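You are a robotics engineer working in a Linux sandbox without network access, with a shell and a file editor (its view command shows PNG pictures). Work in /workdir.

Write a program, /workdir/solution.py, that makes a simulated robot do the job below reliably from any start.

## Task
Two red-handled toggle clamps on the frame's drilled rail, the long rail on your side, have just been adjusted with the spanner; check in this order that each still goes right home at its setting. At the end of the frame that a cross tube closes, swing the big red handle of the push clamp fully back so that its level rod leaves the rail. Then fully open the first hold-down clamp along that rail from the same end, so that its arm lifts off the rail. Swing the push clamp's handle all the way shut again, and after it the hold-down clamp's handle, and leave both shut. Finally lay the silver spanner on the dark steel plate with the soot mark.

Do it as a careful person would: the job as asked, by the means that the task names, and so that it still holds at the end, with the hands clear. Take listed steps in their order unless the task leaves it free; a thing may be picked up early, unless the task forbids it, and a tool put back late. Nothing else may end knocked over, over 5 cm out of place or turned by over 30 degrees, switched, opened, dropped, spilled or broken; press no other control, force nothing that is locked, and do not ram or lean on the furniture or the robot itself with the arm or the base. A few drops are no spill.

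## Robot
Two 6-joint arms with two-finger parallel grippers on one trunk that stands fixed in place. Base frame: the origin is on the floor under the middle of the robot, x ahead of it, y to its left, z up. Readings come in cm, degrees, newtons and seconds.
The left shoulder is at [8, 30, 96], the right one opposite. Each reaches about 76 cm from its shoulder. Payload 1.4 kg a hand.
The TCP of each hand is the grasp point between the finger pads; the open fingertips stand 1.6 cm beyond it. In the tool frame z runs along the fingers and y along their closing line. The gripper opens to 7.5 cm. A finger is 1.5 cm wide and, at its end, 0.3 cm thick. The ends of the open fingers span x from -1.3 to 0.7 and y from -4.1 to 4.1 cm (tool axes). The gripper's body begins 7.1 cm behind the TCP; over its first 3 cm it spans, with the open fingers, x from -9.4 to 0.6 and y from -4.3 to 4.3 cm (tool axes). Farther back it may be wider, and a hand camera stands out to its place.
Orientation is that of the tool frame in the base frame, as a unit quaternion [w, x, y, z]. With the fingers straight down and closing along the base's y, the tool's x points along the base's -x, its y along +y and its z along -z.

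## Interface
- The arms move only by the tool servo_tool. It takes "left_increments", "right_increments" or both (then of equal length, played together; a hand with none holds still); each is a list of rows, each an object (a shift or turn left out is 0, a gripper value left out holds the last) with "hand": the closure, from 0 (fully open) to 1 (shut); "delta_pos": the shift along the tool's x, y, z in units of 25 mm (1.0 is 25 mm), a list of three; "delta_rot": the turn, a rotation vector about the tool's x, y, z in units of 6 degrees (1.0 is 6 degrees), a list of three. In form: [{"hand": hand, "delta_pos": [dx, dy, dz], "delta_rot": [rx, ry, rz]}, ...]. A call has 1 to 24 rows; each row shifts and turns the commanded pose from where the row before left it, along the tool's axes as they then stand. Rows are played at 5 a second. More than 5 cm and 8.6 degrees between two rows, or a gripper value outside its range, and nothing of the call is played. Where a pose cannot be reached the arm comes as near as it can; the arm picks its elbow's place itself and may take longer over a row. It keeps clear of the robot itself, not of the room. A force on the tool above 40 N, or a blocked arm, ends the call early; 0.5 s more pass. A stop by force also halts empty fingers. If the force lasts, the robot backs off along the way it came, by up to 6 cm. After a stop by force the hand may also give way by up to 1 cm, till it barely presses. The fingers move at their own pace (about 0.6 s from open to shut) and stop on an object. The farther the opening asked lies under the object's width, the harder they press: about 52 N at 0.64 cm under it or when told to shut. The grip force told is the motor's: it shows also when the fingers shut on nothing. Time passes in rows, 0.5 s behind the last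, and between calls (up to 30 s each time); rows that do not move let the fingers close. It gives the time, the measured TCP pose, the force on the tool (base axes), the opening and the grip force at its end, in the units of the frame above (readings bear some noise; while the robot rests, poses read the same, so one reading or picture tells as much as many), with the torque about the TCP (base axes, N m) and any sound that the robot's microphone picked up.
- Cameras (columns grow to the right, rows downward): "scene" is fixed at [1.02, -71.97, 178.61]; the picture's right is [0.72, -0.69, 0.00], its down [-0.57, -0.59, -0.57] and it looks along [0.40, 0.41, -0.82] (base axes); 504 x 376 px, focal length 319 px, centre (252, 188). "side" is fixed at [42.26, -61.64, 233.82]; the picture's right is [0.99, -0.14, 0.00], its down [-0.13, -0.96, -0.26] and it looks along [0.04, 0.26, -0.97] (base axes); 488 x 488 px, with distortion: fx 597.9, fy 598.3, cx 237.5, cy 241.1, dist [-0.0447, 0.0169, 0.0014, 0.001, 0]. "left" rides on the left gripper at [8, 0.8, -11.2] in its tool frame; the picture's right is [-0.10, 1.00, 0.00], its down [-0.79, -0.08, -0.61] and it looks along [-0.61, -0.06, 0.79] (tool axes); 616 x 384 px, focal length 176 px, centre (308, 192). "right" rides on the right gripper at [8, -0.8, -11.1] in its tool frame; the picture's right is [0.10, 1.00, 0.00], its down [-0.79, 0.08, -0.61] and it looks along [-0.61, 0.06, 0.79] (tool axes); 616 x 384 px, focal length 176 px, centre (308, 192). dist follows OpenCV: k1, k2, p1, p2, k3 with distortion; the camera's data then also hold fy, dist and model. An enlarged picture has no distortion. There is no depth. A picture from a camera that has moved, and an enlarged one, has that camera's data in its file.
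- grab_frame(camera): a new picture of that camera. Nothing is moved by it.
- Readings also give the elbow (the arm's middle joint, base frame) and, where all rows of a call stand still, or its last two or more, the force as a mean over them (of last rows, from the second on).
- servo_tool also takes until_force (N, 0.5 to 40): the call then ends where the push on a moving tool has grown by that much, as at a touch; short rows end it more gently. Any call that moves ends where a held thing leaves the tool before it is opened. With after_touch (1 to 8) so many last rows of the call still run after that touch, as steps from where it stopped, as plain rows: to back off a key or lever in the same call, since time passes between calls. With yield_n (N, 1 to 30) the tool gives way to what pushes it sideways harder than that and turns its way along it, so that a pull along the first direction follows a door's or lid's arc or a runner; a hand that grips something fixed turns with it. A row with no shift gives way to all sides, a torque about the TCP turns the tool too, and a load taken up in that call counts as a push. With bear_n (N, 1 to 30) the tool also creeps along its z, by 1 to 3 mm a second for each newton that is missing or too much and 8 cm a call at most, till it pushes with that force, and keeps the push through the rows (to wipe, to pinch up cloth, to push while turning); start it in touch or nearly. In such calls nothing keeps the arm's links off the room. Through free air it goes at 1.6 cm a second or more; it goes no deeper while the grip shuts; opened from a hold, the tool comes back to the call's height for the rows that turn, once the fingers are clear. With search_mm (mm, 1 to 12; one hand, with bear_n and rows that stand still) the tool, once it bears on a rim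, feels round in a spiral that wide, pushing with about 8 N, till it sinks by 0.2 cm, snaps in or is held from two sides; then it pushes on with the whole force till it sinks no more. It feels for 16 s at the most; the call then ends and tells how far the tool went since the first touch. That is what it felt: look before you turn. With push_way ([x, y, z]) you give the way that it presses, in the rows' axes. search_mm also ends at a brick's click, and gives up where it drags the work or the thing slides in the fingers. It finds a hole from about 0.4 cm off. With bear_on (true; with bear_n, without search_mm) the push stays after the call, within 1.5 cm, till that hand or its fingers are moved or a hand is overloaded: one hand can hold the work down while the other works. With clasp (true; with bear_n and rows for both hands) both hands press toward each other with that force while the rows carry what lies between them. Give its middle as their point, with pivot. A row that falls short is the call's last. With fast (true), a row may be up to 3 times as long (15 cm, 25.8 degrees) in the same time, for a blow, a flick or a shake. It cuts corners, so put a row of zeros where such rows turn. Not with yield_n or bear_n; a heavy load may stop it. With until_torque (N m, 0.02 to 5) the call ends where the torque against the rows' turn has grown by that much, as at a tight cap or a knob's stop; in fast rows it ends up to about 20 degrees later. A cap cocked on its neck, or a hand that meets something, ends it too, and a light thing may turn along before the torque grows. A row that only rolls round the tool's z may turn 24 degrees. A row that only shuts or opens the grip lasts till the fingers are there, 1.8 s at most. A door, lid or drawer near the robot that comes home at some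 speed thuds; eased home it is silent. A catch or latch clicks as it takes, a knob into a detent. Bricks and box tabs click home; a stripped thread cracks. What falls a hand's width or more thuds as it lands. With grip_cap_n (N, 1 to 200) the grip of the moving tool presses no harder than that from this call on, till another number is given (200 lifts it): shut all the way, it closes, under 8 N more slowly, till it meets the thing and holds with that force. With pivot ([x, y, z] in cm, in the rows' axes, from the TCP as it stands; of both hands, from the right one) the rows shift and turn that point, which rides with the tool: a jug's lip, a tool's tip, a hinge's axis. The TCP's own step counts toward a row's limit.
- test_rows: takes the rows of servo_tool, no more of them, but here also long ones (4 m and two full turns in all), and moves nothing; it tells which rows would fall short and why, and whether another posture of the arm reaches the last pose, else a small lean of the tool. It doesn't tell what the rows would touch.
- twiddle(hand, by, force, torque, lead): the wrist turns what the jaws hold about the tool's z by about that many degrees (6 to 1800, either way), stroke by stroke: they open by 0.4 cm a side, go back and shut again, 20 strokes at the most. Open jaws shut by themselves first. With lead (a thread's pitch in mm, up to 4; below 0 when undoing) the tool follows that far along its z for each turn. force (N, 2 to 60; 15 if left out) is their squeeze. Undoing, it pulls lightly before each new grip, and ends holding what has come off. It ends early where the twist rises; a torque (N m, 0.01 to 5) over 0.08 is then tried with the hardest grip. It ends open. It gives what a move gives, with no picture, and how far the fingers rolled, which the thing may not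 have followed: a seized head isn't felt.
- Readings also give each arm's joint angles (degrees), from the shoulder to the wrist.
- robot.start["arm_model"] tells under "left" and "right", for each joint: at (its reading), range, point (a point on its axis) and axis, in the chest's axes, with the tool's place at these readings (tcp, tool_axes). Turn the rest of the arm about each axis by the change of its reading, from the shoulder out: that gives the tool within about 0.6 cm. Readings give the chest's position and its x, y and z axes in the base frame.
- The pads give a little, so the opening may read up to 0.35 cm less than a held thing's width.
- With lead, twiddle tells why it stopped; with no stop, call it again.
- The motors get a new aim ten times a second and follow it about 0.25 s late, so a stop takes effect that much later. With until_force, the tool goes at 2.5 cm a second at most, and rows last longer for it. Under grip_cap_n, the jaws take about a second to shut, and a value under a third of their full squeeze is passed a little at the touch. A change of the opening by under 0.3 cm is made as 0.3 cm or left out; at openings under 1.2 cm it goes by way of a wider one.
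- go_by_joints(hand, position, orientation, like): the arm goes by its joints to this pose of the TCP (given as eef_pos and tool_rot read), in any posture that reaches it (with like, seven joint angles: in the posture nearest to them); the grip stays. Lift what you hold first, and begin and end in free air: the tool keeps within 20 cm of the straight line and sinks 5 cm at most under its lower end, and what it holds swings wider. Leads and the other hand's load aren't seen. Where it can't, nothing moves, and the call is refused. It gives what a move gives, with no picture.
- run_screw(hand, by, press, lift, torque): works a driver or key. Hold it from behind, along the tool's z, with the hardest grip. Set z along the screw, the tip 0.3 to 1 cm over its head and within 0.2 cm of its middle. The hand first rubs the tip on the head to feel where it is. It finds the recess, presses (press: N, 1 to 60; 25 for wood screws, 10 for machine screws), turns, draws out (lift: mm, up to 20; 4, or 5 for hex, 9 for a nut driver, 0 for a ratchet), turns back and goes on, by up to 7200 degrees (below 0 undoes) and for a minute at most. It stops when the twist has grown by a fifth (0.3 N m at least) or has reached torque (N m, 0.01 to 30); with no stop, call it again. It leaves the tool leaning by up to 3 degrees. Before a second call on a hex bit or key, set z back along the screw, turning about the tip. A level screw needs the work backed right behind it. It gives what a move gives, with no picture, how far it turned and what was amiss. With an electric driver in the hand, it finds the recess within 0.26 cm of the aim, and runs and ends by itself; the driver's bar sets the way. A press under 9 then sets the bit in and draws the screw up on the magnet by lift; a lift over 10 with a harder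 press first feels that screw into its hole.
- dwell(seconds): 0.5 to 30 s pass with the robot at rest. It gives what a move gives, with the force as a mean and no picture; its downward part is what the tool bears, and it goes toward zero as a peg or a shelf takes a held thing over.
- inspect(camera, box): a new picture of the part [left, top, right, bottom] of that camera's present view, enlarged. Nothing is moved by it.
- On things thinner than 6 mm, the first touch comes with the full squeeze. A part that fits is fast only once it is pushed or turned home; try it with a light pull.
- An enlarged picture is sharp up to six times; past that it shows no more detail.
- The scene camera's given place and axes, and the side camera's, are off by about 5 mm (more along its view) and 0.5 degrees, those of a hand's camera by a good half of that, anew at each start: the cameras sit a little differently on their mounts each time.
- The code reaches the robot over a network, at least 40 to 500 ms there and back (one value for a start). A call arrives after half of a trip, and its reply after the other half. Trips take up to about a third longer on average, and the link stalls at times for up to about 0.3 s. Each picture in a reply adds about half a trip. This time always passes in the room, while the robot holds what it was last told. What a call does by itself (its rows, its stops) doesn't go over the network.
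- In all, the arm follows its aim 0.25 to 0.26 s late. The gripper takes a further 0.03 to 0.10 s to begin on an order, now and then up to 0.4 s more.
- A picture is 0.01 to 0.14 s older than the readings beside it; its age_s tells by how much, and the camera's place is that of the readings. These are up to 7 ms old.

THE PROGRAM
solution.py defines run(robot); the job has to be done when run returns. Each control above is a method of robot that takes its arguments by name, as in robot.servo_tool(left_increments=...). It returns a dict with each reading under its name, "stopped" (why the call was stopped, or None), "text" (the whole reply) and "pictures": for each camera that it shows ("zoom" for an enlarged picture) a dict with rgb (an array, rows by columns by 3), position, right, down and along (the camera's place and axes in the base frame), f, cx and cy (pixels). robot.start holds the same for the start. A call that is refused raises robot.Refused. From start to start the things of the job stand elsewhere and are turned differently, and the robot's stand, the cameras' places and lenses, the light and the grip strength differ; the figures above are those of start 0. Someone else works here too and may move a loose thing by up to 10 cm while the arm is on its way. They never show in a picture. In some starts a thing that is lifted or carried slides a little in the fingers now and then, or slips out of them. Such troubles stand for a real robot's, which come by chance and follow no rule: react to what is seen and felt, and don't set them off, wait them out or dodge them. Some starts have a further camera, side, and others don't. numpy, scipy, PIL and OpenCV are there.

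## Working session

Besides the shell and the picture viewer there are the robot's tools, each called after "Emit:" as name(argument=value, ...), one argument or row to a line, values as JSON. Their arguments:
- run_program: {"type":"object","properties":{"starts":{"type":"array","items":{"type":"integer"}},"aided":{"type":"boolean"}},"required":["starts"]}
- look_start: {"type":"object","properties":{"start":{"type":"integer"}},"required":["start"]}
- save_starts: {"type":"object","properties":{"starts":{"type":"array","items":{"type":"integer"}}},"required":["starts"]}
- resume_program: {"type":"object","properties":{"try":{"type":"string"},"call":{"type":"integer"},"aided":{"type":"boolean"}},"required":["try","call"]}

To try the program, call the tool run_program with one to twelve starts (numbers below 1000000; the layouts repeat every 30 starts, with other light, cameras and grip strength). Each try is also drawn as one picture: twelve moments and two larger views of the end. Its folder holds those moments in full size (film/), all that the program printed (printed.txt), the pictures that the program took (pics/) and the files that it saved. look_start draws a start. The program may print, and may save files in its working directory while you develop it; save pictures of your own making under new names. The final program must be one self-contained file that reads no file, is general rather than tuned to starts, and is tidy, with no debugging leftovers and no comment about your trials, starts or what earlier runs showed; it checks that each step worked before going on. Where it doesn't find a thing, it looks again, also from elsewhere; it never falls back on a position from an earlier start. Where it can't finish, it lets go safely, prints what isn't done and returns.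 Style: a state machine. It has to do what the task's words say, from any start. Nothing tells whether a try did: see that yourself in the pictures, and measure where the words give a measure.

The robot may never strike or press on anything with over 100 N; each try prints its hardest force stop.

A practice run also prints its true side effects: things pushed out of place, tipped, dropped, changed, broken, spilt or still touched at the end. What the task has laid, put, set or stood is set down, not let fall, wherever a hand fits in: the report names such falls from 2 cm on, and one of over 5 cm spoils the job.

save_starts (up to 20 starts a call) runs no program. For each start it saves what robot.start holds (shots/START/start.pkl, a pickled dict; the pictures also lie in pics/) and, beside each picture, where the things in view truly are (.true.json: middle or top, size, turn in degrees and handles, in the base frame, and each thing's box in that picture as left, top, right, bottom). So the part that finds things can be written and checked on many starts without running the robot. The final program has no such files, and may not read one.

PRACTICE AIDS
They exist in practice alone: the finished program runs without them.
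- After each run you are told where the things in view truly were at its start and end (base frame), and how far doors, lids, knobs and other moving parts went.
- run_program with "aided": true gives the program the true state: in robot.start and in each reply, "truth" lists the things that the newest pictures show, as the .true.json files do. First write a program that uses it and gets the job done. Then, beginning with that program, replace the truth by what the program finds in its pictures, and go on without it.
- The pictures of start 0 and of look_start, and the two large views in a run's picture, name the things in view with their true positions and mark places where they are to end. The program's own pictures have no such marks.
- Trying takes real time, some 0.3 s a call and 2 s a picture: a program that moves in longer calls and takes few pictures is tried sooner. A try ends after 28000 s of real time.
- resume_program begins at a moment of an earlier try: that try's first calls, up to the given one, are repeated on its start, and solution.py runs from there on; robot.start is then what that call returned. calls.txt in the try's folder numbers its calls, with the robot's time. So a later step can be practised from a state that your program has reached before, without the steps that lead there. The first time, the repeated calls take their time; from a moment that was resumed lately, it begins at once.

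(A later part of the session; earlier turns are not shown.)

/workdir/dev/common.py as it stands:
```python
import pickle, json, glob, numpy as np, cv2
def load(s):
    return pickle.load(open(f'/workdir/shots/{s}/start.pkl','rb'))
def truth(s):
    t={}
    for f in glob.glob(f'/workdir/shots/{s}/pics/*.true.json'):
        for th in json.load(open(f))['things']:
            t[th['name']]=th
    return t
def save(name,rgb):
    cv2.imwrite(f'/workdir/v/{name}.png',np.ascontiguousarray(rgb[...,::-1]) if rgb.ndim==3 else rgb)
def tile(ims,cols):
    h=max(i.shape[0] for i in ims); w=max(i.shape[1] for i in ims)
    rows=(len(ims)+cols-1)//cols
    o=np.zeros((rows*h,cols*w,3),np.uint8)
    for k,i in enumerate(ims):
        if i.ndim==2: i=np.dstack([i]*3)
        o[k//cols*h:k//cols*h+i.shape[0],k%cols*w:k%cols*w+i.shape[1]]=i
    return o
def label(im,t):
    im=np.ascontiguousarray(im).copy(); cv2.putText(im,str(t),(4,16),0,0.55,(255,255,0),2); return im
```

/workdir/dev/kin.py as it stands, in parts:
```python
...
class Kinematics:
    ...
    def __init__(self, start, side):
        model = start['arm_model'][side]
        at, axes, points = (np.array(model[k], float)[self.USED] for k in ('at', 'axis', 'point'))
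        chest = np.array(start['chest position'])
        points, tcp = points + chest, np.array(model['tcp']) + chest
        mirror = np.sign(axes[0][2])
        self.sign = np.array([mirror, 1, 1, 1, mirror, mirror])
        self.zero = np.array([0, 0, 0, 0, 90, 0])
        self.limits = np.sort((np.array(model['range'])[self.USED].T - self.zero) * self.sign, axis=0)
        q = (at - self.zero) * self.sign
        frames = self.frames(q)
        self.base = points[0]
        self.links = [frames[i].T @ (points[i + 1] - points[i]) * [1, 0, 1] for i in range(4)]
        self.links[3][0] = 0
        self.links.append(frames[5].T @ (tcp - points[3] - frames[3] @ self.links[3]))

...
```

Emit:
run_program(
  starts=[7,2],
  aided=true,
)

```text
start 7: the program ran to its end; ended at 69 s after 46 calls; force stops 0; side effects: none; picture: runs/011_start7/film.png
truly, at the start (base frame, cm): near push clamp middle [55.7, -27.6, 95.4], turned to -0.0 degrees (shut 0.0, open 115.0); drilled rail near clamp middle [56.3, 0.4, 96.2], turned to -0.0 degrees (shut 0.0, open 62.0); spanner middle [31.6, -47.7, 76.3], turned -110.0 degrees; wide test plate middle [59.3, -44.3, 76.2], turned 97.0 degrees; far push clamp middle [55.7, 24.8, 95.4], turned to -0.0 degrees (shut 0.0, open 115.0); near push clamp plunger middle [58.4, -27.6, 91.2], slid to 0.04 (shut 0.0, open 3.0); far push clamp plunger middle [58.4, 24.8, 91.2], slid to 0.04 (shut 0.0, open 3.0); drilled rail far clamp middle [56.3, 50.6, 96.2], turned to -0.0 degrees (shut 0.0, open 62.0); drilled steel rail middle [66.6, 45.5, 91.0], turned 0.0 degrees; drilled rail far clamp bar middle [65.4, 50.6, 96.7], turned to 0.0 degrees (shut 0.0, open 90.0); rubber mallet middle [22.0, -66.0, 78.9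], turned 0.0 degrees; long flat bar middle [49.0, -66.0, 76.3], turned -3.0 degrees; plain cross tube middle [78.6, 24.8, 91.0], turned 0.0 degrees; end tube clamp bar middle [78.0, -25.0, 96.2], turned to 0.0 degrees (shut 0.0, open 90.0); drilled rail near clamp bar middle [65.1, 0.4, 96.2], turned to 0.0 degrees (shut 0.0, open 90.0); end tube clamp middle [78.0, -16.2, 96.2], turned to -0.0 degrees (shut 0.0, open 62.0)
truly, at the end (base frame, cm): near push clamp middle [55.7, -27.6, 95.4], turned to -0.0 degrees (shut 0.0, open 115.0); drilled rail near clamp middle [56.3, 0.4, 96.2], turned to -0.0 degrees (shut 0.0, open 62.0); spanner middle [31.6, -47.7, 76.3], turned -110.0 degrees; wide test plate middle [59.3, -44.3, 76.2], turned 97.0 degrees; drilled rail near clamp bar middle [65.1, 0.4, 96.2], turned to 0.0 degrees (shut 0.0, open 90.0); far push clamp middle [55.7, 24.8, 95.4], turned to -0.0 degrees (shut 0.0, open 115.0); far push clamp plunger middle [58.4, 24.8, 91.2], slid to 0.04 (shut 0.0, open 3.0); drilled rail far clamp middle [56.3, 50.6, 96.2], turned to -0.0 degrees (shut 0.0, open 62.0); near push clamp plunger middle [58.4, -27.6, 91.2], slid to 0.04 (shut 0.0, open 3.0); drilled steel rail middle [66.6, 45.6, 91.0], turned 0.0 degrees; drilled rail far clamp bar middle [65.4, 50.6, 96.7], turned to 0.0 degrees (shut 0.0, open 90.0); end tube clamp middle [78.0, -16.2, 96.2], turned to -0.0 degrees (shut 0.0, open 62.0); plain cross tube middle [78.6, 24.8, 91.0], turned 0.0 degrees; end tube clamp bar middle [78.0, -25.0, 96.2], turned to 0.0 degrees (shut 0.0, open 90.0); cross tube clamp bar middle [78.8, 27.0, 96.2], turned to 0.0 degrees (shut 0.0, open 90.0); cross tube clamp middle [78.8, 35.8, 96.2], turned to -0.0 degrees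 (shut 0.0, open 62.0)
truly, parts that move: near push clamp turns from 0 (shut) to 115 (open) degrees: -0 at the start, -0 to -0 on the way, -0 at the end; drilled rail near clamp turns from 0 (shut) to 62 (open) degrees: -0 at the start, -0 to 14.6 on the way, -0 at the end; far push clamp turns from 0 (shut) to 115 (open) degrees: -0 at the start, -0 to -0 on the way, -0 at the end; near push clamp plunger slides from 0 (shut) to 30 (open) mm: 0.4 at the start, 0.4 to 0.4 on the way, 0.4 at the end; far push clamp plunger slides from 0 (shut) to 30 (open) mm: 0.4 at the start, 0.4 to 0.4 on the way, 0.4 at the end; drilled rail far clamp turns from 0 (shut) to 62 (open) degrees: -0 at the start, -0 to -0 on the way, -0 at the end; drilled rail far clamp bar turns from 0 (shut) to 90 (open) degrees: 0 at the start, 0 to 0 on the way, 0 at the end; end tube clamp bar turns from 0 (shut) to 90 (open) degrees: 0 at the start, 0 to 0 on the way, 0 at the end
-7.39 My -1.24 w 0.92 
-9 f -9.0 true -0.0 z 95.51 eR -7.6 err 4.5 Fz -10.52 My -1.16 w 0.9 
grip 3.5 t 57.0 p [55.72  0.53 95.59] e [-0.15  0.18  0.05] eR [ 0.17  0.27 -0.06] F [-2.6 -1.8  0.7] M [-0.1  -0.64  0.05] w 0.81 53.1  
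5 f  3.0 true 0.8 z 95.68 eR 3.2 err 1.2 Fz 5.62 My 1.41 w 0.86 
10 f  6.0 true 9.9 z 96.33 eR 8.7 err 2.3 Fz 4.27 My 0.08 w 0.78 
1 f -3.0 true 5.8 z 95.95 eR 2.0 err 1.2 Fz -4.75 My -0.92 w 0.81 
-4 f -6.0 true -0.0 z 95.55 eR -3.0 err 2.5 Fz -6.67 My -0.77 w 0.78

start 2: the program ran to its end; ended at 58 s after 42 calls; force stops 0; side effects: clamp left near is still touched; picture: runs/011_start2/film.png
truly, at the start (base frame, cm): near push clamp middle [65.7, -27.6, 95.4], turned to -0.0 degrees (shut 0.0, open 115.0); drilled rail near clamp middle [66.3, 0.4, 96.2], turned to -0.0 degrees (shut 0.0, open 62.0); spanner middle [38.3, -52.0, 76.5], turned -168.0 degrees; wide test plate middle [56.8, -47.6, 76.2], turned 97.0 degrees; far push clamp middle [65.7, 24.8, 95.4], turned to -0.0 degrees (shut 0.0, open 115.0); near push clamp plunger middle [68.4, -27.6, 91.2], slid to 0.04 (shut 0.0, open 3.0); far push clamp plunger middle [68.4, 24.8, 91.2], slid to 0.04 (shut 0.0, open 3.0); tape measure middle [13.0, -48.0, 79.3], turned 30.0 degrees; drilled rail far clamp middle [66.3, 50.6, 96.2], turned to -0.0 degrees (shut 0.0, open 62.0); rubber mallet middle [32.0, -66.0, 78.9], turned 0.0 degrees; degreaser spray trigger middle [13.1, -58.5, 94.0], turned to -0.0 degrees (shut 0.0, open 20.0); anti-spatter spray trigger middle [4.9, -48.0, 94.0], turned to -0.0 degrees (shut 0.0, open 20.0); drilled steel rail middle [76.6, 45.5, 91.0], turned 0.0 degrees; drilled rail far clamp bar middle [75.4, 50.6, 96.7], turned to 0.0 degrees (shut 0.0, open 90.0); degreaser spray middle [10.0, -58.5, 87.2], turned -180.0 degrees; long flat bar middle [59.0, -66.0, 76.3], turned -3.0 degrees
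truly, at the end (base frame, cm): near push clamp middle [65.7, -27.6, 95.4], turned to -0.0 degrees (shut 0.0, open 115.0); drilled rail near clamp middle [66.3, 0.4, 96.2], turned to -0.0 degrees (shut 0.0, open 62.0); spanner middle [38.3, -52.0, 76.5], turned -168.0 degrees; wide test plate middle [56.8, -47.6, 76.2], turned 97.0 degrees; drilled rail near clamp bar middle [75.1, 0.4, 96.2], turned to 0.0 degrees (shut 0.0, open 90.0); far push clamp middle [65.7, 24.8, 95.4], turned to -0.0 degrees (shut 0.0, open 115.0); far push clamp plunger middle [68.4, 24.8, 91.2], slid to 0.04 (shut 0.0, open 3.0); near push clamp plunger middle [68.4, -27.6, 91.2], slid to 0.04 (shut 0.0, open 3.0); end tube clamp middle [88.0, -16.2, 96.2], turned to -0.0 degrees (shut 0.0, open 62.0); drilled rail far clamp middle [66.3, 50.6, 96.2], turned to -0.0 degrees (shut 0.0, open 62.0); plain cross tube middle [88.6, 24.8, 91.0], turned 0.0 degrees; end tube clamp bar middle [88.0, -25.0, 96.2], turned to 0.0 degrees (shut 0.0, open 90.0); cross tube clamp bar middle [88.8, 27.0, 96.2], turned to 0.0 degrees (shut 0.0, open 90.0); drilled steel rail middle [76.6, 45.6, 91.0], turned 0.0 degrees; plain rail near clamp bar middle [102.5, 0.3, 96.2], turned to 0.0 degrees (shut 0.0, open 90.0); drilled rail far clamp bar middle [75.4, 50.6, 96.7], turned to 0.0 degrees (shut 0.0, open 90.0)
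truly, parts that move: near push clamp turns from 0 (shut) to 115 (open) degrees: -0 at the start, -0 to -0 on the way, -0 at the end; drilled rail near clamp turns from 0 (shut) to 62 (open) degrees: -0 at the start, -0 to 10.1 on the way, -0 at the end; far push clamp turns from 0 (shut) to 115 (open) degrees: -0 at the start, -0 to -0 on the way, -0 at the end; near push clamp plunger slides from 0 (shut) to 30 (open) mm: 0.4 at the start, 0.4 to 0.4 on the way, 0.4 at the end; far push clamp plunger slides from 0 (shut) to 30 (open) mm: 0.4 at the start, 0.4 to 0.4 on the way, 0.4 at the end; drilled rail far clamp turns from 0 (shut) to 62 (open) degrees: -0 at the start, -0 to -0 on the way, -0 at the end; degreaser spray trigger turns from 0 (shut) to 20 (open) degrees: -0 at the start, -0 to -0 on the way, -0 at the end; anti-spatter spray trigger turns from 0 (shut) to 20 (open) degrees: -0 at the start, -0 to -0 on the way, -0 at the end
9 Fz -11.95 My -1.8 w 0.98 
grip 3.5 t 44.8 p [65.58  0.62 97.57] e [-0.31  0.33  2.26] eR [ 4.44 -5.06 -1.26] F [-7.9 -4.9  3.3] M [0.04 0.12 0.06] w 1.29 51.1  
5 f  3.0 true 0.1 z 98.0 eR 0.8 err 1.3 Fz 4.32 My 0.9 w 1.26 
10 f  6.0 true 7.5 z 98.37 eR 5.5 err 3.1 Fz 5.58 My 0.14 w 1.23 
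1 f -3.0 true 6.4 z 97.86 eR -1.0 err 1.6 Fz -3.44 My -0.21 w 1.15 
-4 f -6.0 true 3.9 z 97.57 eR -5.3 err 3.4 Fz -7.93 My -1.2 w 1.19 
-9 f -9.0 true -0.0 z 97.19 eR -9.6 err 6.1 Fz -12.54 My -2.09 w 1.19
```

```bash
cd /workdir; cat runs/011_*/printed.txt runs/012_*/printed.txt | tr -s ' '
```

```text
grip 5.4 t 11.4 p [63.93 0.53 97.76] e [-0.05 0.11 2.18] eR [ 2.75 -2.88 -0.19] F [0.8 1.2 1.8] M [-0.01 -0.57 -0.17] w 0.8 51.2 
5 f 3.0 true 8.8 z 98.52 eR 3.1 err 0.9 Fz 3.4 My 0.14 w 0.77 
1 f -3.0 true 7.3 z 98.27 eR 1.5 err 1.2 Fz -2.38 My -0.13 w 0.77 
-4 f -6.0 true 5.6 z 98.0 eR -2.8 err 3.2 Fz -7.03 My -1.16 w 0.84 
-9 f -9.0 true -0.0 z 97.47 eR -7.8 err 5.6 Fz -9.26 My -0.92 w 0.8 
grip 4.4 t 27.4 p [64.97 0.48 97.7 ] e [-0.03 0.31 2.17] eR [ 4.92 -5.52 -0.59] F [2.2 3.1 2.7] M [0.1 0.42 0.03] w 0.91 51.5 
5 f 3.0 true 1.5 z 98.1 eR -0.1 err 1.3 Fz 6.31 My 1.54 w 0.88 
10 f 6.0 true 8.4 z 98.53 eR 6.0 err 3.1 Fz 5.42 My 0.1 w 0.88 
1 f -3.0 true 6.0 z 98.0 eR -0.2 err 1.5 Fz -4.24 My -0.88 w 0.88 
-4 f -6.0 true 3.9 z 97.75 eR -5.2 err 3.3 Fz -7.76 My -1.16 w 0.98 
-9 f -9.0 true -0.0 z 97.32 eR -9.6 err 5.9 Fz -11.95 My -1.8 w 0.98 
grip 3.5 t 44.8 p [65.58 0.62 97.57] e [-0.31 0.33 2.26] eR [ 4.44 -5.06 -1.26] F [-7.9 -4.9 3.3] M [0.04 0.12 0.06] w 1.29 51.1 
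5 f 3.0 true 0.1 z 98.0 eR 0.8 err 1.3 Fz 4.32 My 0.9 w 1.26 
10 f 6.0 true 7.5 z 98.37 eR 5.5 err 3.1 Fz 5.58 My 0.14 w 1.23 
1 f -3.0 true 6.4 z 97.86 eR -1.0 err 1.6 Fz -3.44 My -0.21 w 1.15 
-4 f -6.0 true 3.9 z 97.57 eR -5.3 err 3.4 Fz -7.93 My -1.2 w 1.19 
-9 f -9.0 true -0.0 z 97.19 eR -9.6 err 6.1 Fz -12.54 My -2.09 w 1.19 
 
grip 5.4 t 11.8 p [53.83 0.51 95.6 ] e [-0.18 0.04 -0.23] eR [-0.18 0.72 -0.17] F [-1.5 -2.4 -0.7] M [-0.05 -0.2 0. ] w 0.79 53.3 
5 f 3.0 true -0.0 z 95.64 eR 4.0 err 1.2 Fz 5.42 My 0.68 w 0.81 
10 f 6.0 true 0.1 z 95.68 eR 8.7 err 2.8 Fz 7.61 My 0.74 w 0.88 
15 f 9.0 true 0.2 z 95.79 eR 13.6 err 5.1 Fz 10.48 My 0.73 w 0.96 
15 f 12.0 true 0.3 z 95.9 eR 13.6 err 7.4 Fz 12.95 My 0.65 w 0.96 
15 f 15.0 true 0.3 z 95.98 eR 13.6 err 9.6 Fz 14.76 My 0.5 w 0.96 
15 f 18.0 true 0.4 z 96.06 eR 13.6 err 11.9 Fz 18.57 My 0.46 w 0.96 
15 f 21.0 true 0.5 z 96.11 eR 13.4 err 14.2 Fz 21.27 My 0.4 w 0.96 
1 f -3.0 true -0.0 z 95.56 eR 1.1 err 1.1 Fz -2.42 My 0.21 w 0.78 
grip 4.4 t 36.2 p [54.83 0.46 95.57] e [-0.09 -0.01 -0.09] eR [ 0.16 0.27 -0.29] F [-4.5 -2.4 -0.1] M [-0.09 -0.57 0.24] w 0.81 53.0 
5 f 3.0 true 0.4 z 95.66 eR 3.8 err 1.2 Fz 6.19 My 1.18 w 0.88 
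10 f 6.0 true 0.8 z 95.71 eR 8.5 err 2.8 Fz 8.82 My 1.32 w 1.01 
15 f 9.0 true 14.6 z 96.91 eR 13.0 err 4.1 Fz 6.75 My -0.15 w 0.78 
1 f -3.0 true 5.8 z 96.03 eR 2.3 err 1.1 Fz -5.15 My -0.96 w 0.81 
-4 f -6.0 true 5.4 z 95.99 eR -2.8 err 2.8 Fz -7.39 My -1.24 w 0.92 
-9 f -9.0 true -0.0 z 95.51 eR -7.6 err 4.5 Fz -10.52 My -1.16 w 0.9 
grip 3.5 t 57.0 p [55.72 0.53 95.59] e [-0.15 0.18 0.05] eR [ 0.17 0.27 -0.06] F [-2.6 -1.8 0.7] M [-0.1 -0.64 0.05] w 0.81 53.1 
5 f 3.0 true 0.8 z 95.68 eR 3.2 err 1.2 Fz 5.62 My 1.41 w 0.86 
10 f 6.0 true 9.9 z 96.33 eR 8.7 err 2.3 Fz 4.27 My 0.08 w 0.78 
1 f -3.0 true 5.8 z 95.95 eR 2.0 err 1.2 Fz -4.75 My -0.92 w 0.81 
-4 f -6.0 true -0.0 z 95.55 eR -3.0 err 2.5 Fz -6.67 My -0.77 w 0.78 
 
cat: 'runs/012_*/printed.txt': No such file or directory
```

```bash
cd /workdir/dev; cat >> common.py <<'E'
def project(c,p):
    d=np.asarray(p,float)-c['position']; z=d@np.array(c['along']); x=d@np.array(c['right'])/z; y=d@np.array(c['down'])/z
    if 'dist' in c:
        k1,k2,p1,p2,k3=c['dist']; r=x*x+y*y; g=1+k1*r+k2*r*r+k3*r**3
        x,y=x*g+2*p1*x*y+p2*(r+2*x*x),y*g+p1*(r+2*y*y)+2*p2*x*y
    return np.stack([c['cx']+c['f']*x,c['cy']+c.get('fy',c['f'])*y],-1)
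def pic(path):
    c={k:(np.array(v) if isinstance(v,list) else v) for k,v in json.load(open(path[:-4]+'.json')).items()}; c['rgb']=cv2.imread(path)[...,::-1].copy(); return c
def rect(c,o,a,b,ra,rb,s,grid=None):
    A,B=np.meshgrid(np.arange(ra[0],ra[1],1/s),np.arange(rb[1],rb[0],-1/s))
    uv=project(c,np.array(o)+A[...,None]*np.array(a)+B[...,None]*np.array(b)).astype(np.float32)-0.5
    im=cv2.remap(c['rgb'],uv[...,0],uv[...,1],cv2.INTER_CUBIC)
    if grid:
        ov=im.copy()
        for x in np.arange(np.ceil(ra[0]/grid)*grid,ra[1],grid):
            X=int((x-ra[0])*s); cv2.line(ov,(X,0),(X,im.shape[0]),(0,255,255),1); cv2.putText(im,f'{x:g}',(X+1,10),0,0.35,(255,255,0)); cv2.putText(ov,f'{x:g}',(X+1,10),0,0.35,(255,255,0))
        for y in np.arange(np.ceil(rb[0]/grid)*grid,rb[1],grid):
            Y=int((rb[1]-y)*s); cv2.line(ov,(0,Y),(im.shape[1],Y),(0,255,255),1); cv2.putText(im,f'{y:g}',(0,Y-1),0,0.35,(255,255,0)); cv2.putText(ov,f'{y:g}',(0,Y-1),0,0.35,(255,255,0))
        im=cv2.addWeighted(im,0.75,ov,0.25,0)
    return im
E
python3 -c "
from common import *
z=pickle.load(open('/workdir/runs/003_start18/zooms.pkl','rb'))
P=np.array([53.2,-27.6,0])
a=rect(z[0],P,[1,0,0],[0,0,1],(-6,22),(84,104),30,2)
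b=rect(z[1],P+[0,28,0],[1,0,0],[0,0,1],(1,22),(90,105),40,1)
c=rect(z[5],P+[0,0,90],[1,0,0],[0,1,0],(-6,22),(-12,8),30,2)
d=rect(z[6],P+[0,0,96],[1,0,0],[0,1,0],(1,22),(20,35),40,1)
save('g',tile([a,b,c,d],2))
a=rect(load(21)['pictures']['side'],[64.2,4,76],[.7071,.7071,0],[-.7071,.7071,0],(-70,50),(-70,60),6,10)
b=rect(load(25)['pictures']['side'],[0,0,91.5],[1,0,0],[0,1,0],(-25,35),(-60,70),6,10)
c=rect(z[2],[39.68,-29.92,88.44],[1,0,0],[0,0,1],(-14,18),(-6,34),19.5,2)
save('g2',np.hstack([a[:780],b[:780],c[:780]]))
"
```

```text
(no output)
```

View /workdir/v/g.png

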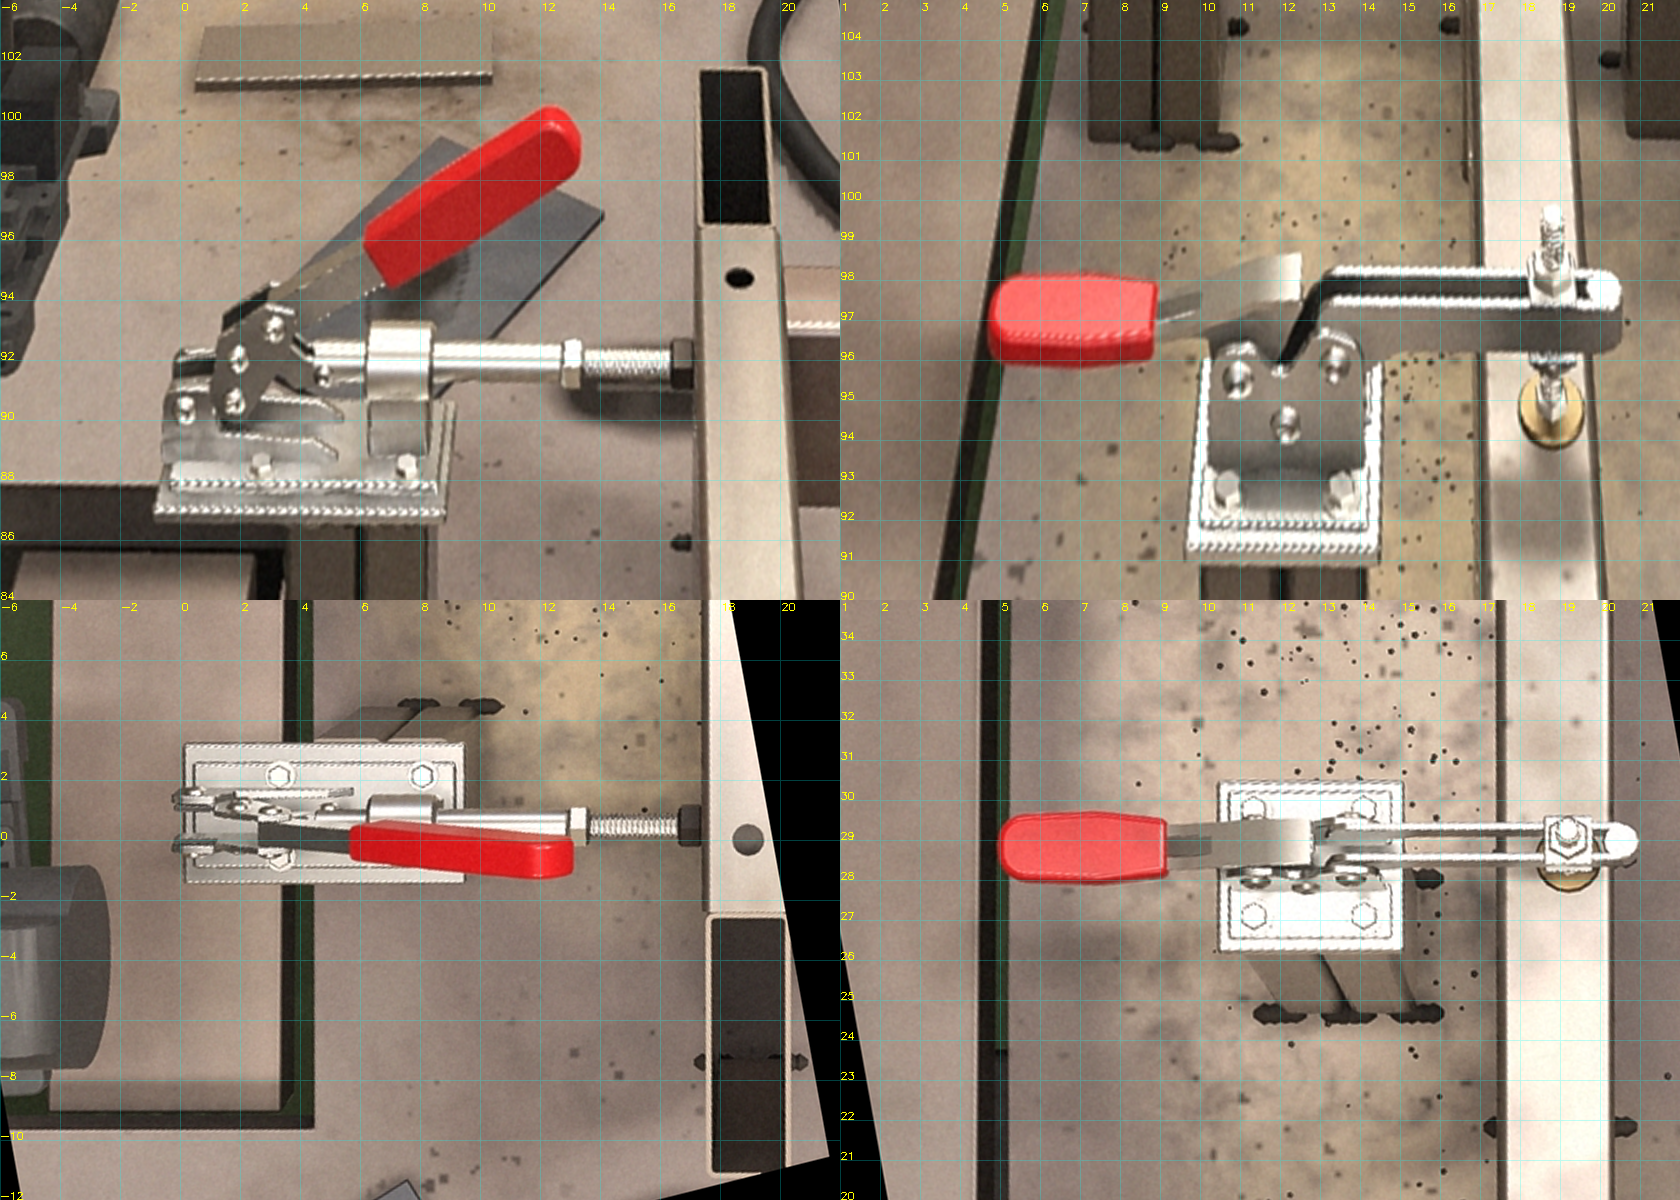

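View /workdir/v/g2.png

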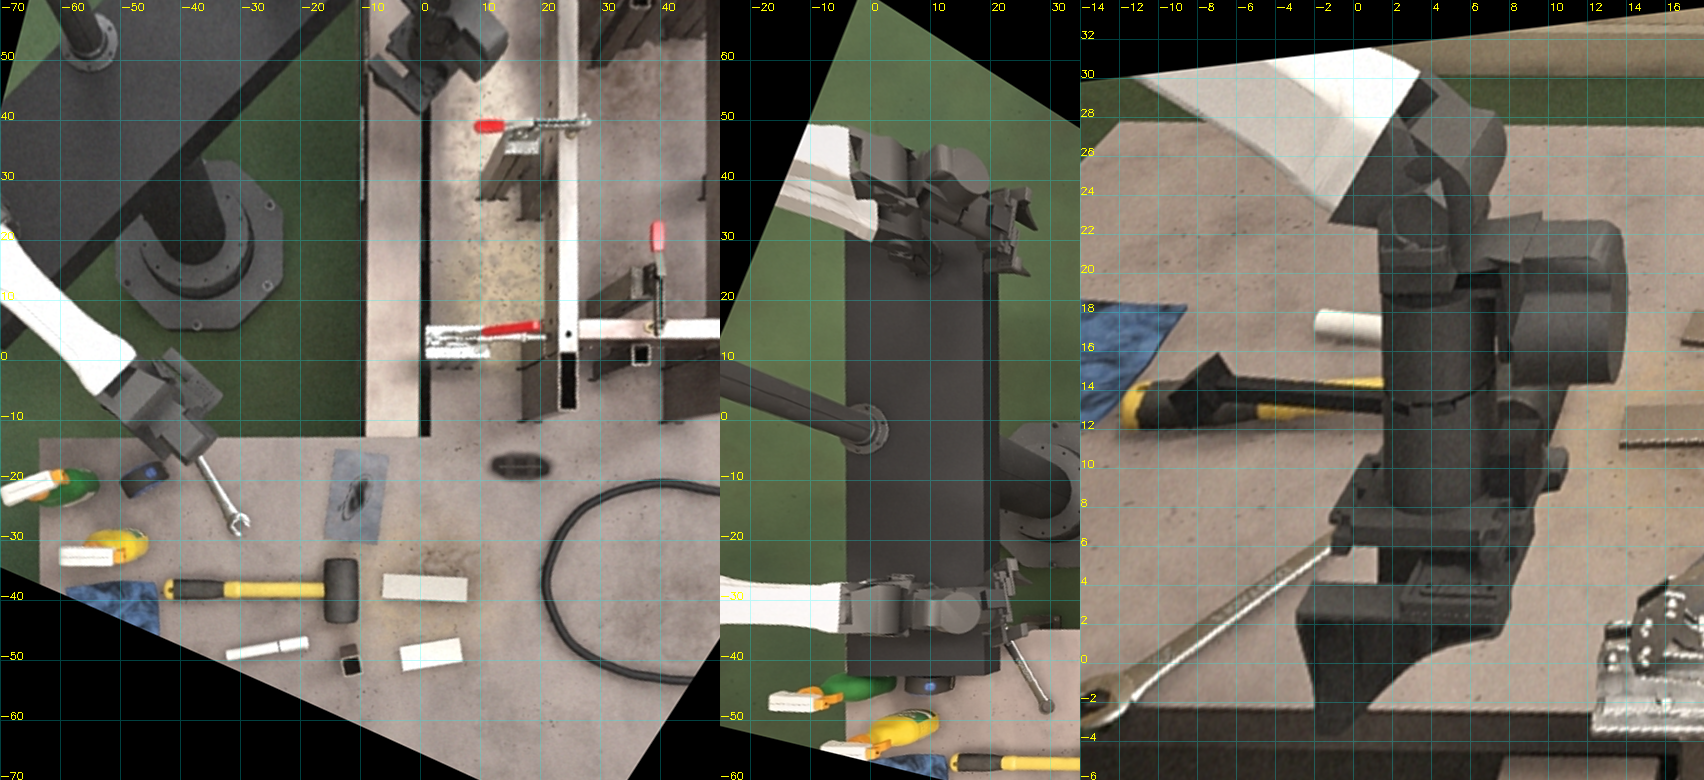

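```bash
cd /workdir && ls . dev runs && cat dev/common.py dev/pics.py dev/lib0.py dev/kin.py
```

```text
.:
dev
pics
runs
shots
solution.py
start0
v

dev:
common.py
e1.py
e2.py
e3.py
e4.py
e5.py
e6.py
e7.py
e8.py
k.py
kin.py
lib0.py
pics.py

runs:
003_start18
004_start18
005_start18
006_start18
007_start7
008_start7
009_start7
010_start7
011_start2
011_start7
import pickle, json, glob, numpy as np, cv2
def load(s):
    return pickle.load(open(f'/workdir/shots/{s}/start.pkl','rb'))
def truth(s):
    t={}
    for f in glob.glob(f'/workdir/shots/{s}/pics/*.true.json'):
        for th in json.load(open(f))['things']:
            t[th['name']]=th
    return t
def save(name,rgb):
    cv2.imwrite(f'/workdir/v/{name}.png',np.ascontiguousarray(rgb[...,::-1]) if rgb.ndim==3 else rgb)
def tile(ims,cols):
    h=max(i.shape[0] for i in ims); w=max(i.shape[1] for i in ims)
    rows=(len(ims)+cols-1)//cols
    o=np.zeros((rows*h,cols*w,3),np.uint8)
    for k,i in enumerate(ims):
        if i.ndim==2: i=np.dstack([i]*3)
        o[k//cols*h:k//cols*h+i.shape[0],k%cols*w:k%cols*w+i.shape[1]]=i
    return o
def label(im,t):
    im=np.ascontiguousarray(im).copy(); cv2.putText(im,str(t),(4,16),0,0.55,(255,255,0),2); return im
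def project(c,p):
    d=np.asarray(p,float)-c['position']; z=d@np.array(c['along']); x=d@np.array(c['right'])/z; y=d@np.array(c['down'])/z
    if 'dist' in c:
        k1,k2,p1,p2,k3=c['dist']; r=x*x+y*y; g=1+k1*r+k2*r*r+k3*r**3
        x,y=x*g+2*p1*x*y+p2*(r+2*x*x),y*g+p1*(r+2*y*y)+2*p2*x*y
    return np.stack([c['cx']+c['f']*x,c['cy']+c.get('fy',c['f'])*y],-1)
def pic(path):
    c={k:(np.array(v) if isinstance(v,list) else v) for k,v in json.load(open(path[:-4]+'.json')).items()}; c['rgb']=cv2.imread(path)[...,::-1].copy(); return c
def rect(c,o,a,b,ra,rb,s,grid=None):
    A,B=np.meshgrid(np.arange(ra[0],ra[1],1/s),np.arange(rb[1],rb[0],-1/s))
    uv=project(c,np.array(o)+A[...,None]*np.array(a)+B[...,None]*np.array(b)).astype(np.float32)-0.5
    im=cv2.remap(c['rgb'],uv[...,0],uv[...,1],cv2.INTER_CUBIC)
    if grid:
        ov=im.copy()
        for x in np.arange(np.ceil(ra[0]/grid)*grid,ra[1],grid):
            X=int((x-ra[0])*s); cv2.line(ov,(X,0),(X,im.shape[0]),(0,255,255),1); cv2.putText(im,f'{x:g}',(X+1,10),0,0.35,(255,255,0)); cv2.putText(ov,f'{x:g}',(X+1,10),0,0.35,(255,255,0))
        for y in np.arange(np.ceil(rb[0]/grid)*grid,rb[1],grid):
            Y=int((rb[1]-y)*s); cv2.line(ov,(0,Y),(im.shape[1],Y),(0,255,255),1); cv2.putText(im,f'{y:g}',(0,Y-1),0,0.35,(255,255,0)); cv2.putText(ov,f'{y:g}',(0,Y-1),0,0.35,(255,255,0))
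        im=cv2.addWeighted(im,0.75,ov,0.25,0)
    return im
import sys
from common import *
import os
run=sorted(glob.glob(f'/workdir/runs/{sys.argv[1]}*'))[-1]
cols=int(sys.argv[2]) if len(sys.argv)>2 else 3
pat=sys.argv[3] if len(sys.argv)>3 else ''
fs=[f for f in sorted(glob.glob(run+'/pics/*.png')) if '/000_' not in f and pat in f]
if len(sys.argv)>4: fs=eval('fs['+sys.argv[4]+']')
sc=float(sys.argv[5]) if len(sys.argv)>5 else 1
save('p',tile([label(cv2.resize(cv2.imread(f)[...,::-1],None,fx=sc,fy=sc,interpolation=cv2.INTER_AREA),os.path.basename(f)) for f in fs],cols))
import numpy as np, pickle, cv2
from scipy.spatial.transform import Rotation as Rot
np.set_printoptions(precision=2, suppress=True, linewidth=200)
def rot(axis, deg):
    a=np.asarray(axis,float); return Rot.from_rotvec(a/np.linalg.norm(a)*np.radians(deg)).as_matrix()
def q2R(q): return Rot.from_quat([q[1],q[2],q[3],q[0]]).as_matrix()
def R2q(R): q=Rot.from_matrix(R).as_quat(); return [float(q[3]),float(q[0]),float(q[1]),float(q[2])]
def rv(R): return np.degrees(Rot.from_matrix(R).as_rotvec())
def tool(heading,pitch,roll=0): return rot([0,0,1],heading)@rot([0,1,0],90+pitch)@rot([0,0,1],roll)
def proj(c,p):
    d=np.array(p,float)-c['position']; z=d@c['along']
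    return np.stack([c['cx']+c['f']*(d@c['right'])/z, c['cy']+c['f']*(d@c['down'])/z],-1), z
LOG=[]
def zoom(robot,cam,p,r,c=None):
    c=c or robot.start['pictures'][cam]
    u,z=proj(c,p); h=r*c['f']/z; Hh,W=c['rgb'].shape[:2]
    box=[int(max(0,u[0]-h)),int(max(0,u[1]-h)),int(min(W,u[0]+h)),int(min(Hh,u[1]+h))]
    return robot.inspect(camera=cam,box=box)
def T(r): return {x['name']:x for x in r['truth']}
class Arm:
    def __init__(s,robot,side):
        s.robot=robot; s.side=side; s.read(robot.start); s.cp=s.p.copy(); s.cR=s.R.copy()
    def read(s,r):
        s.r=r; k=s.side; s.p=np.array(r[k+'_eef_pos']); s.R=q2R(r[k+'_tool_rot']); s.F=np.array(r[k+'_wrist_force']); s.M=np.array(r[k+'_wrist_torque']); s.w=r[k+'_grip_width']; s.q=np.array(r[k+'_joint angles'])
    def rows(s,poses,step=2.0,turn=6,hand=None):
        rows=[]; p,R=s.cp,s.cR
        for p1,R1 in poses:
            p1=np.array(p1,float); w=rv(R.T@R1)
            n=int(max(1,np.ceil(np.linalg.norm(p1-p)/step),np.ceil(np.linalg.norm(w)/turn)))
            dR=Rot.from_rotvec(np.radians(w/n)).as_matrix(); d=(p1-p)/n
            for i in range(n):
                row={'delta_pos':(R.T@d/2.5).tolist(),'delta_rot':(w/n/6).tolist()}
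                if hand is not None: row['hand']=hand
                p=p+d; R=R@dR; rows.append((row,p,R))
        return rows
    def go(s,poses,step=2.0,turn=6,hand=None,**kw):
        rows=s.rows(poses,step,turn,hand)
        for i in range(0,len(rows),24):
            ch=rows[i:i+24]
            r=s.robot.servo_tool(**{s.side+'_increments':[c[0] for c in ch]},**kw); s.read(r)
            s.cp,s.cR=ch[-1][1],ch[-1][2]
            if r['stopped']:
                print('STOPPED',r['stopped']); s.cp,s.cR=s.p.copy(),s.R.copy(); return False
        return True
    def grip(s,h,**kw):
        s.read(s.robot.servo_tool(**{s.side+'_increments':[{'hand':h}]},**kw))
    def show(s,tag,extra=''):
        known=('time_s','left_','right_','chest','right joints allow','left joints allow')
        other=[l for l in s.r['text'].split('\n') if not l.startswith(known)]
        print(tag,'t',s.r['time_s'],'p',s.p,'e',s.p-s.cp,'eR',rv(s.R@s.cR.T),'F',s.F,'M',s.M,'w',s.w,s.r[s.side+'_grasp_force'],extra,other or '')
def about(axis, deg):
    """Rotation matrices about the base axis 0, 1 or 2, for an angle or an array of angles."""
    a = np.radians(np.asarray(deg, float))
    i, j = (axis + 1) % 3, (axis + 2) % 3
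    m = np.zeros(a.shape + (3, 3))
    m[..., axis, axis] = 1
    m[..., i, i] = m[..., j, j] = np.cos(a)
    m[..., j, i], m[..., i, j] = np.sin(a), -np.sin(a)
    return m


def wrap(deg):
    return (np.asarray(deg) + 180) % 360 - 180


class Kinematics:
    """Closed-form model of one arm: a yaw joint, three pitch joints, wrist yaw and roll."""

    USED = [0, 1, 3, 4, 5, 6]

    def __init__(self, start, side):
        model = start['arm_model'][side]
        at, axes, points = (np.array(model[k], float)[self.USED] for k in ('at', 'axis', 'point'))
        chest = np.array(start['chest position'])
        points, tcp = points + chest, np.array(model['tcp']) + chest
        mirror = np.sign(axes[0][2])
        self.sign = np.array([mirror, 1, 1, 1, mirror, mirror])
        self.zero = np.array([0, 0, 0, 0, 90, 0])
        self.limits = np.sort((np.array(model['range'])[self.USED].T - self.zero) * self.sign, axis=0)
        q = (at - self.zero) * self.sign
        frames = self.frames(q)
        self.base = points[0]
        self.links = [frames[i].T @ (points[i + 1] - points[i]) * [1, 0, 1] for i in range(4)]
        self.links[3][0] = 0
        self.links.append(frames[5].T @ (tcp - points[3] - frames[3] @ self.links[3]))

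    def angles(self, reading):
        return (np.array(reading, float)[self.USED] - self.zero) * self.sign

    @staticmethod
    def frames(q):
        out, frame = [], np.eye(3)
        for i, axis in enumerate((2, 1, 1, 1, 0, 2)):
            frame = frame @ about(axis, q[..., i])
            out.append(frame)
        return out

    def chain(self, q):
        """Places of the shoulder, elbow, wrist pitch joint, wrist centre and TCP, and the links' frames."""
        frames, places, place = self.frames(q), [], self.base
        for frame, link in zip(frames[:4] + frames[5:], self.links):
            place = place + frame @ link
            places.append(place)
        return places, frames

    def forward(self, q):
        places, frames = self.chain(q)
        return places[-1], frames[-1]

    def inverse(self, p, R):
        """Elbow-up joint angles of poses, and how many degrees they stay inside the joints' ranges."""
        shoulder, upper, fore, wrist, hand = self.links
        centre = p - R @ hand - self.base
        yaw = np.degrees(np.arctan2(centre[..., 1], centre[..., 0]))
        local = about(2, -yaw) @ R
        pitch = np.arctan2(local[..., 0, 2], local[..., 2, 2])
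        side = -np.degrees(np.arcsin(np.clip(local[..., 1, 2], -1, 1)))
        roll = np.degrees(np.arctan2(local[..., 1, 0], local[..., 1, 1]))
        out = np.hypot(centre[..., 0], centre[..., 1]) - shoulder[0] - wrist[2] * np.sin(pitch)
        up = centre[..., 2] - shoulder[2] - wrist[2] * np.cos(pitch)
        a, b, span = np.linalg.norm(upper), np.linalg.norm(fore), np.hypot(out, up)
        bend = np.arccos(np.clip((span ** 2 - a * a - b * b) / (2 * a * b), -1, 1))
        lean = np.arctan2(out, up) - np.arctan2(b * np.sin(bend), a + b * np.cos(bend))
        first = lean - np.arctan2(upper[0], upper[2])
        second = lean + bend - np.arctan2(fore[0], fore[2]) - first
        q = np.stack([yaw, np.degrees(first), np.degrees(second),
                      wrap(np.degrees(pitch - first - second)), side, roll], -1)
        room = np.minimum(q - self.limits[0], self.limits[1] - q).min(-1)
        return q, np.minimum(room, 10 * (a + b - span))

    def jacobian(self, q):
        """TCP motion (m and rad) for a radian of each joint."""
        places, frames = self.chain(q)
        origins = [self.base] + places[:4] + [places[3]]
        axes = [frame[:, axis] for frame, axis in zip(frames, (2, 1, 1, 1, 0, 2))]
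        return np.array([np.r_[np.cross(w, places[4] - o) / 100, w] for w, o in zip(axes, origins)]).T
```

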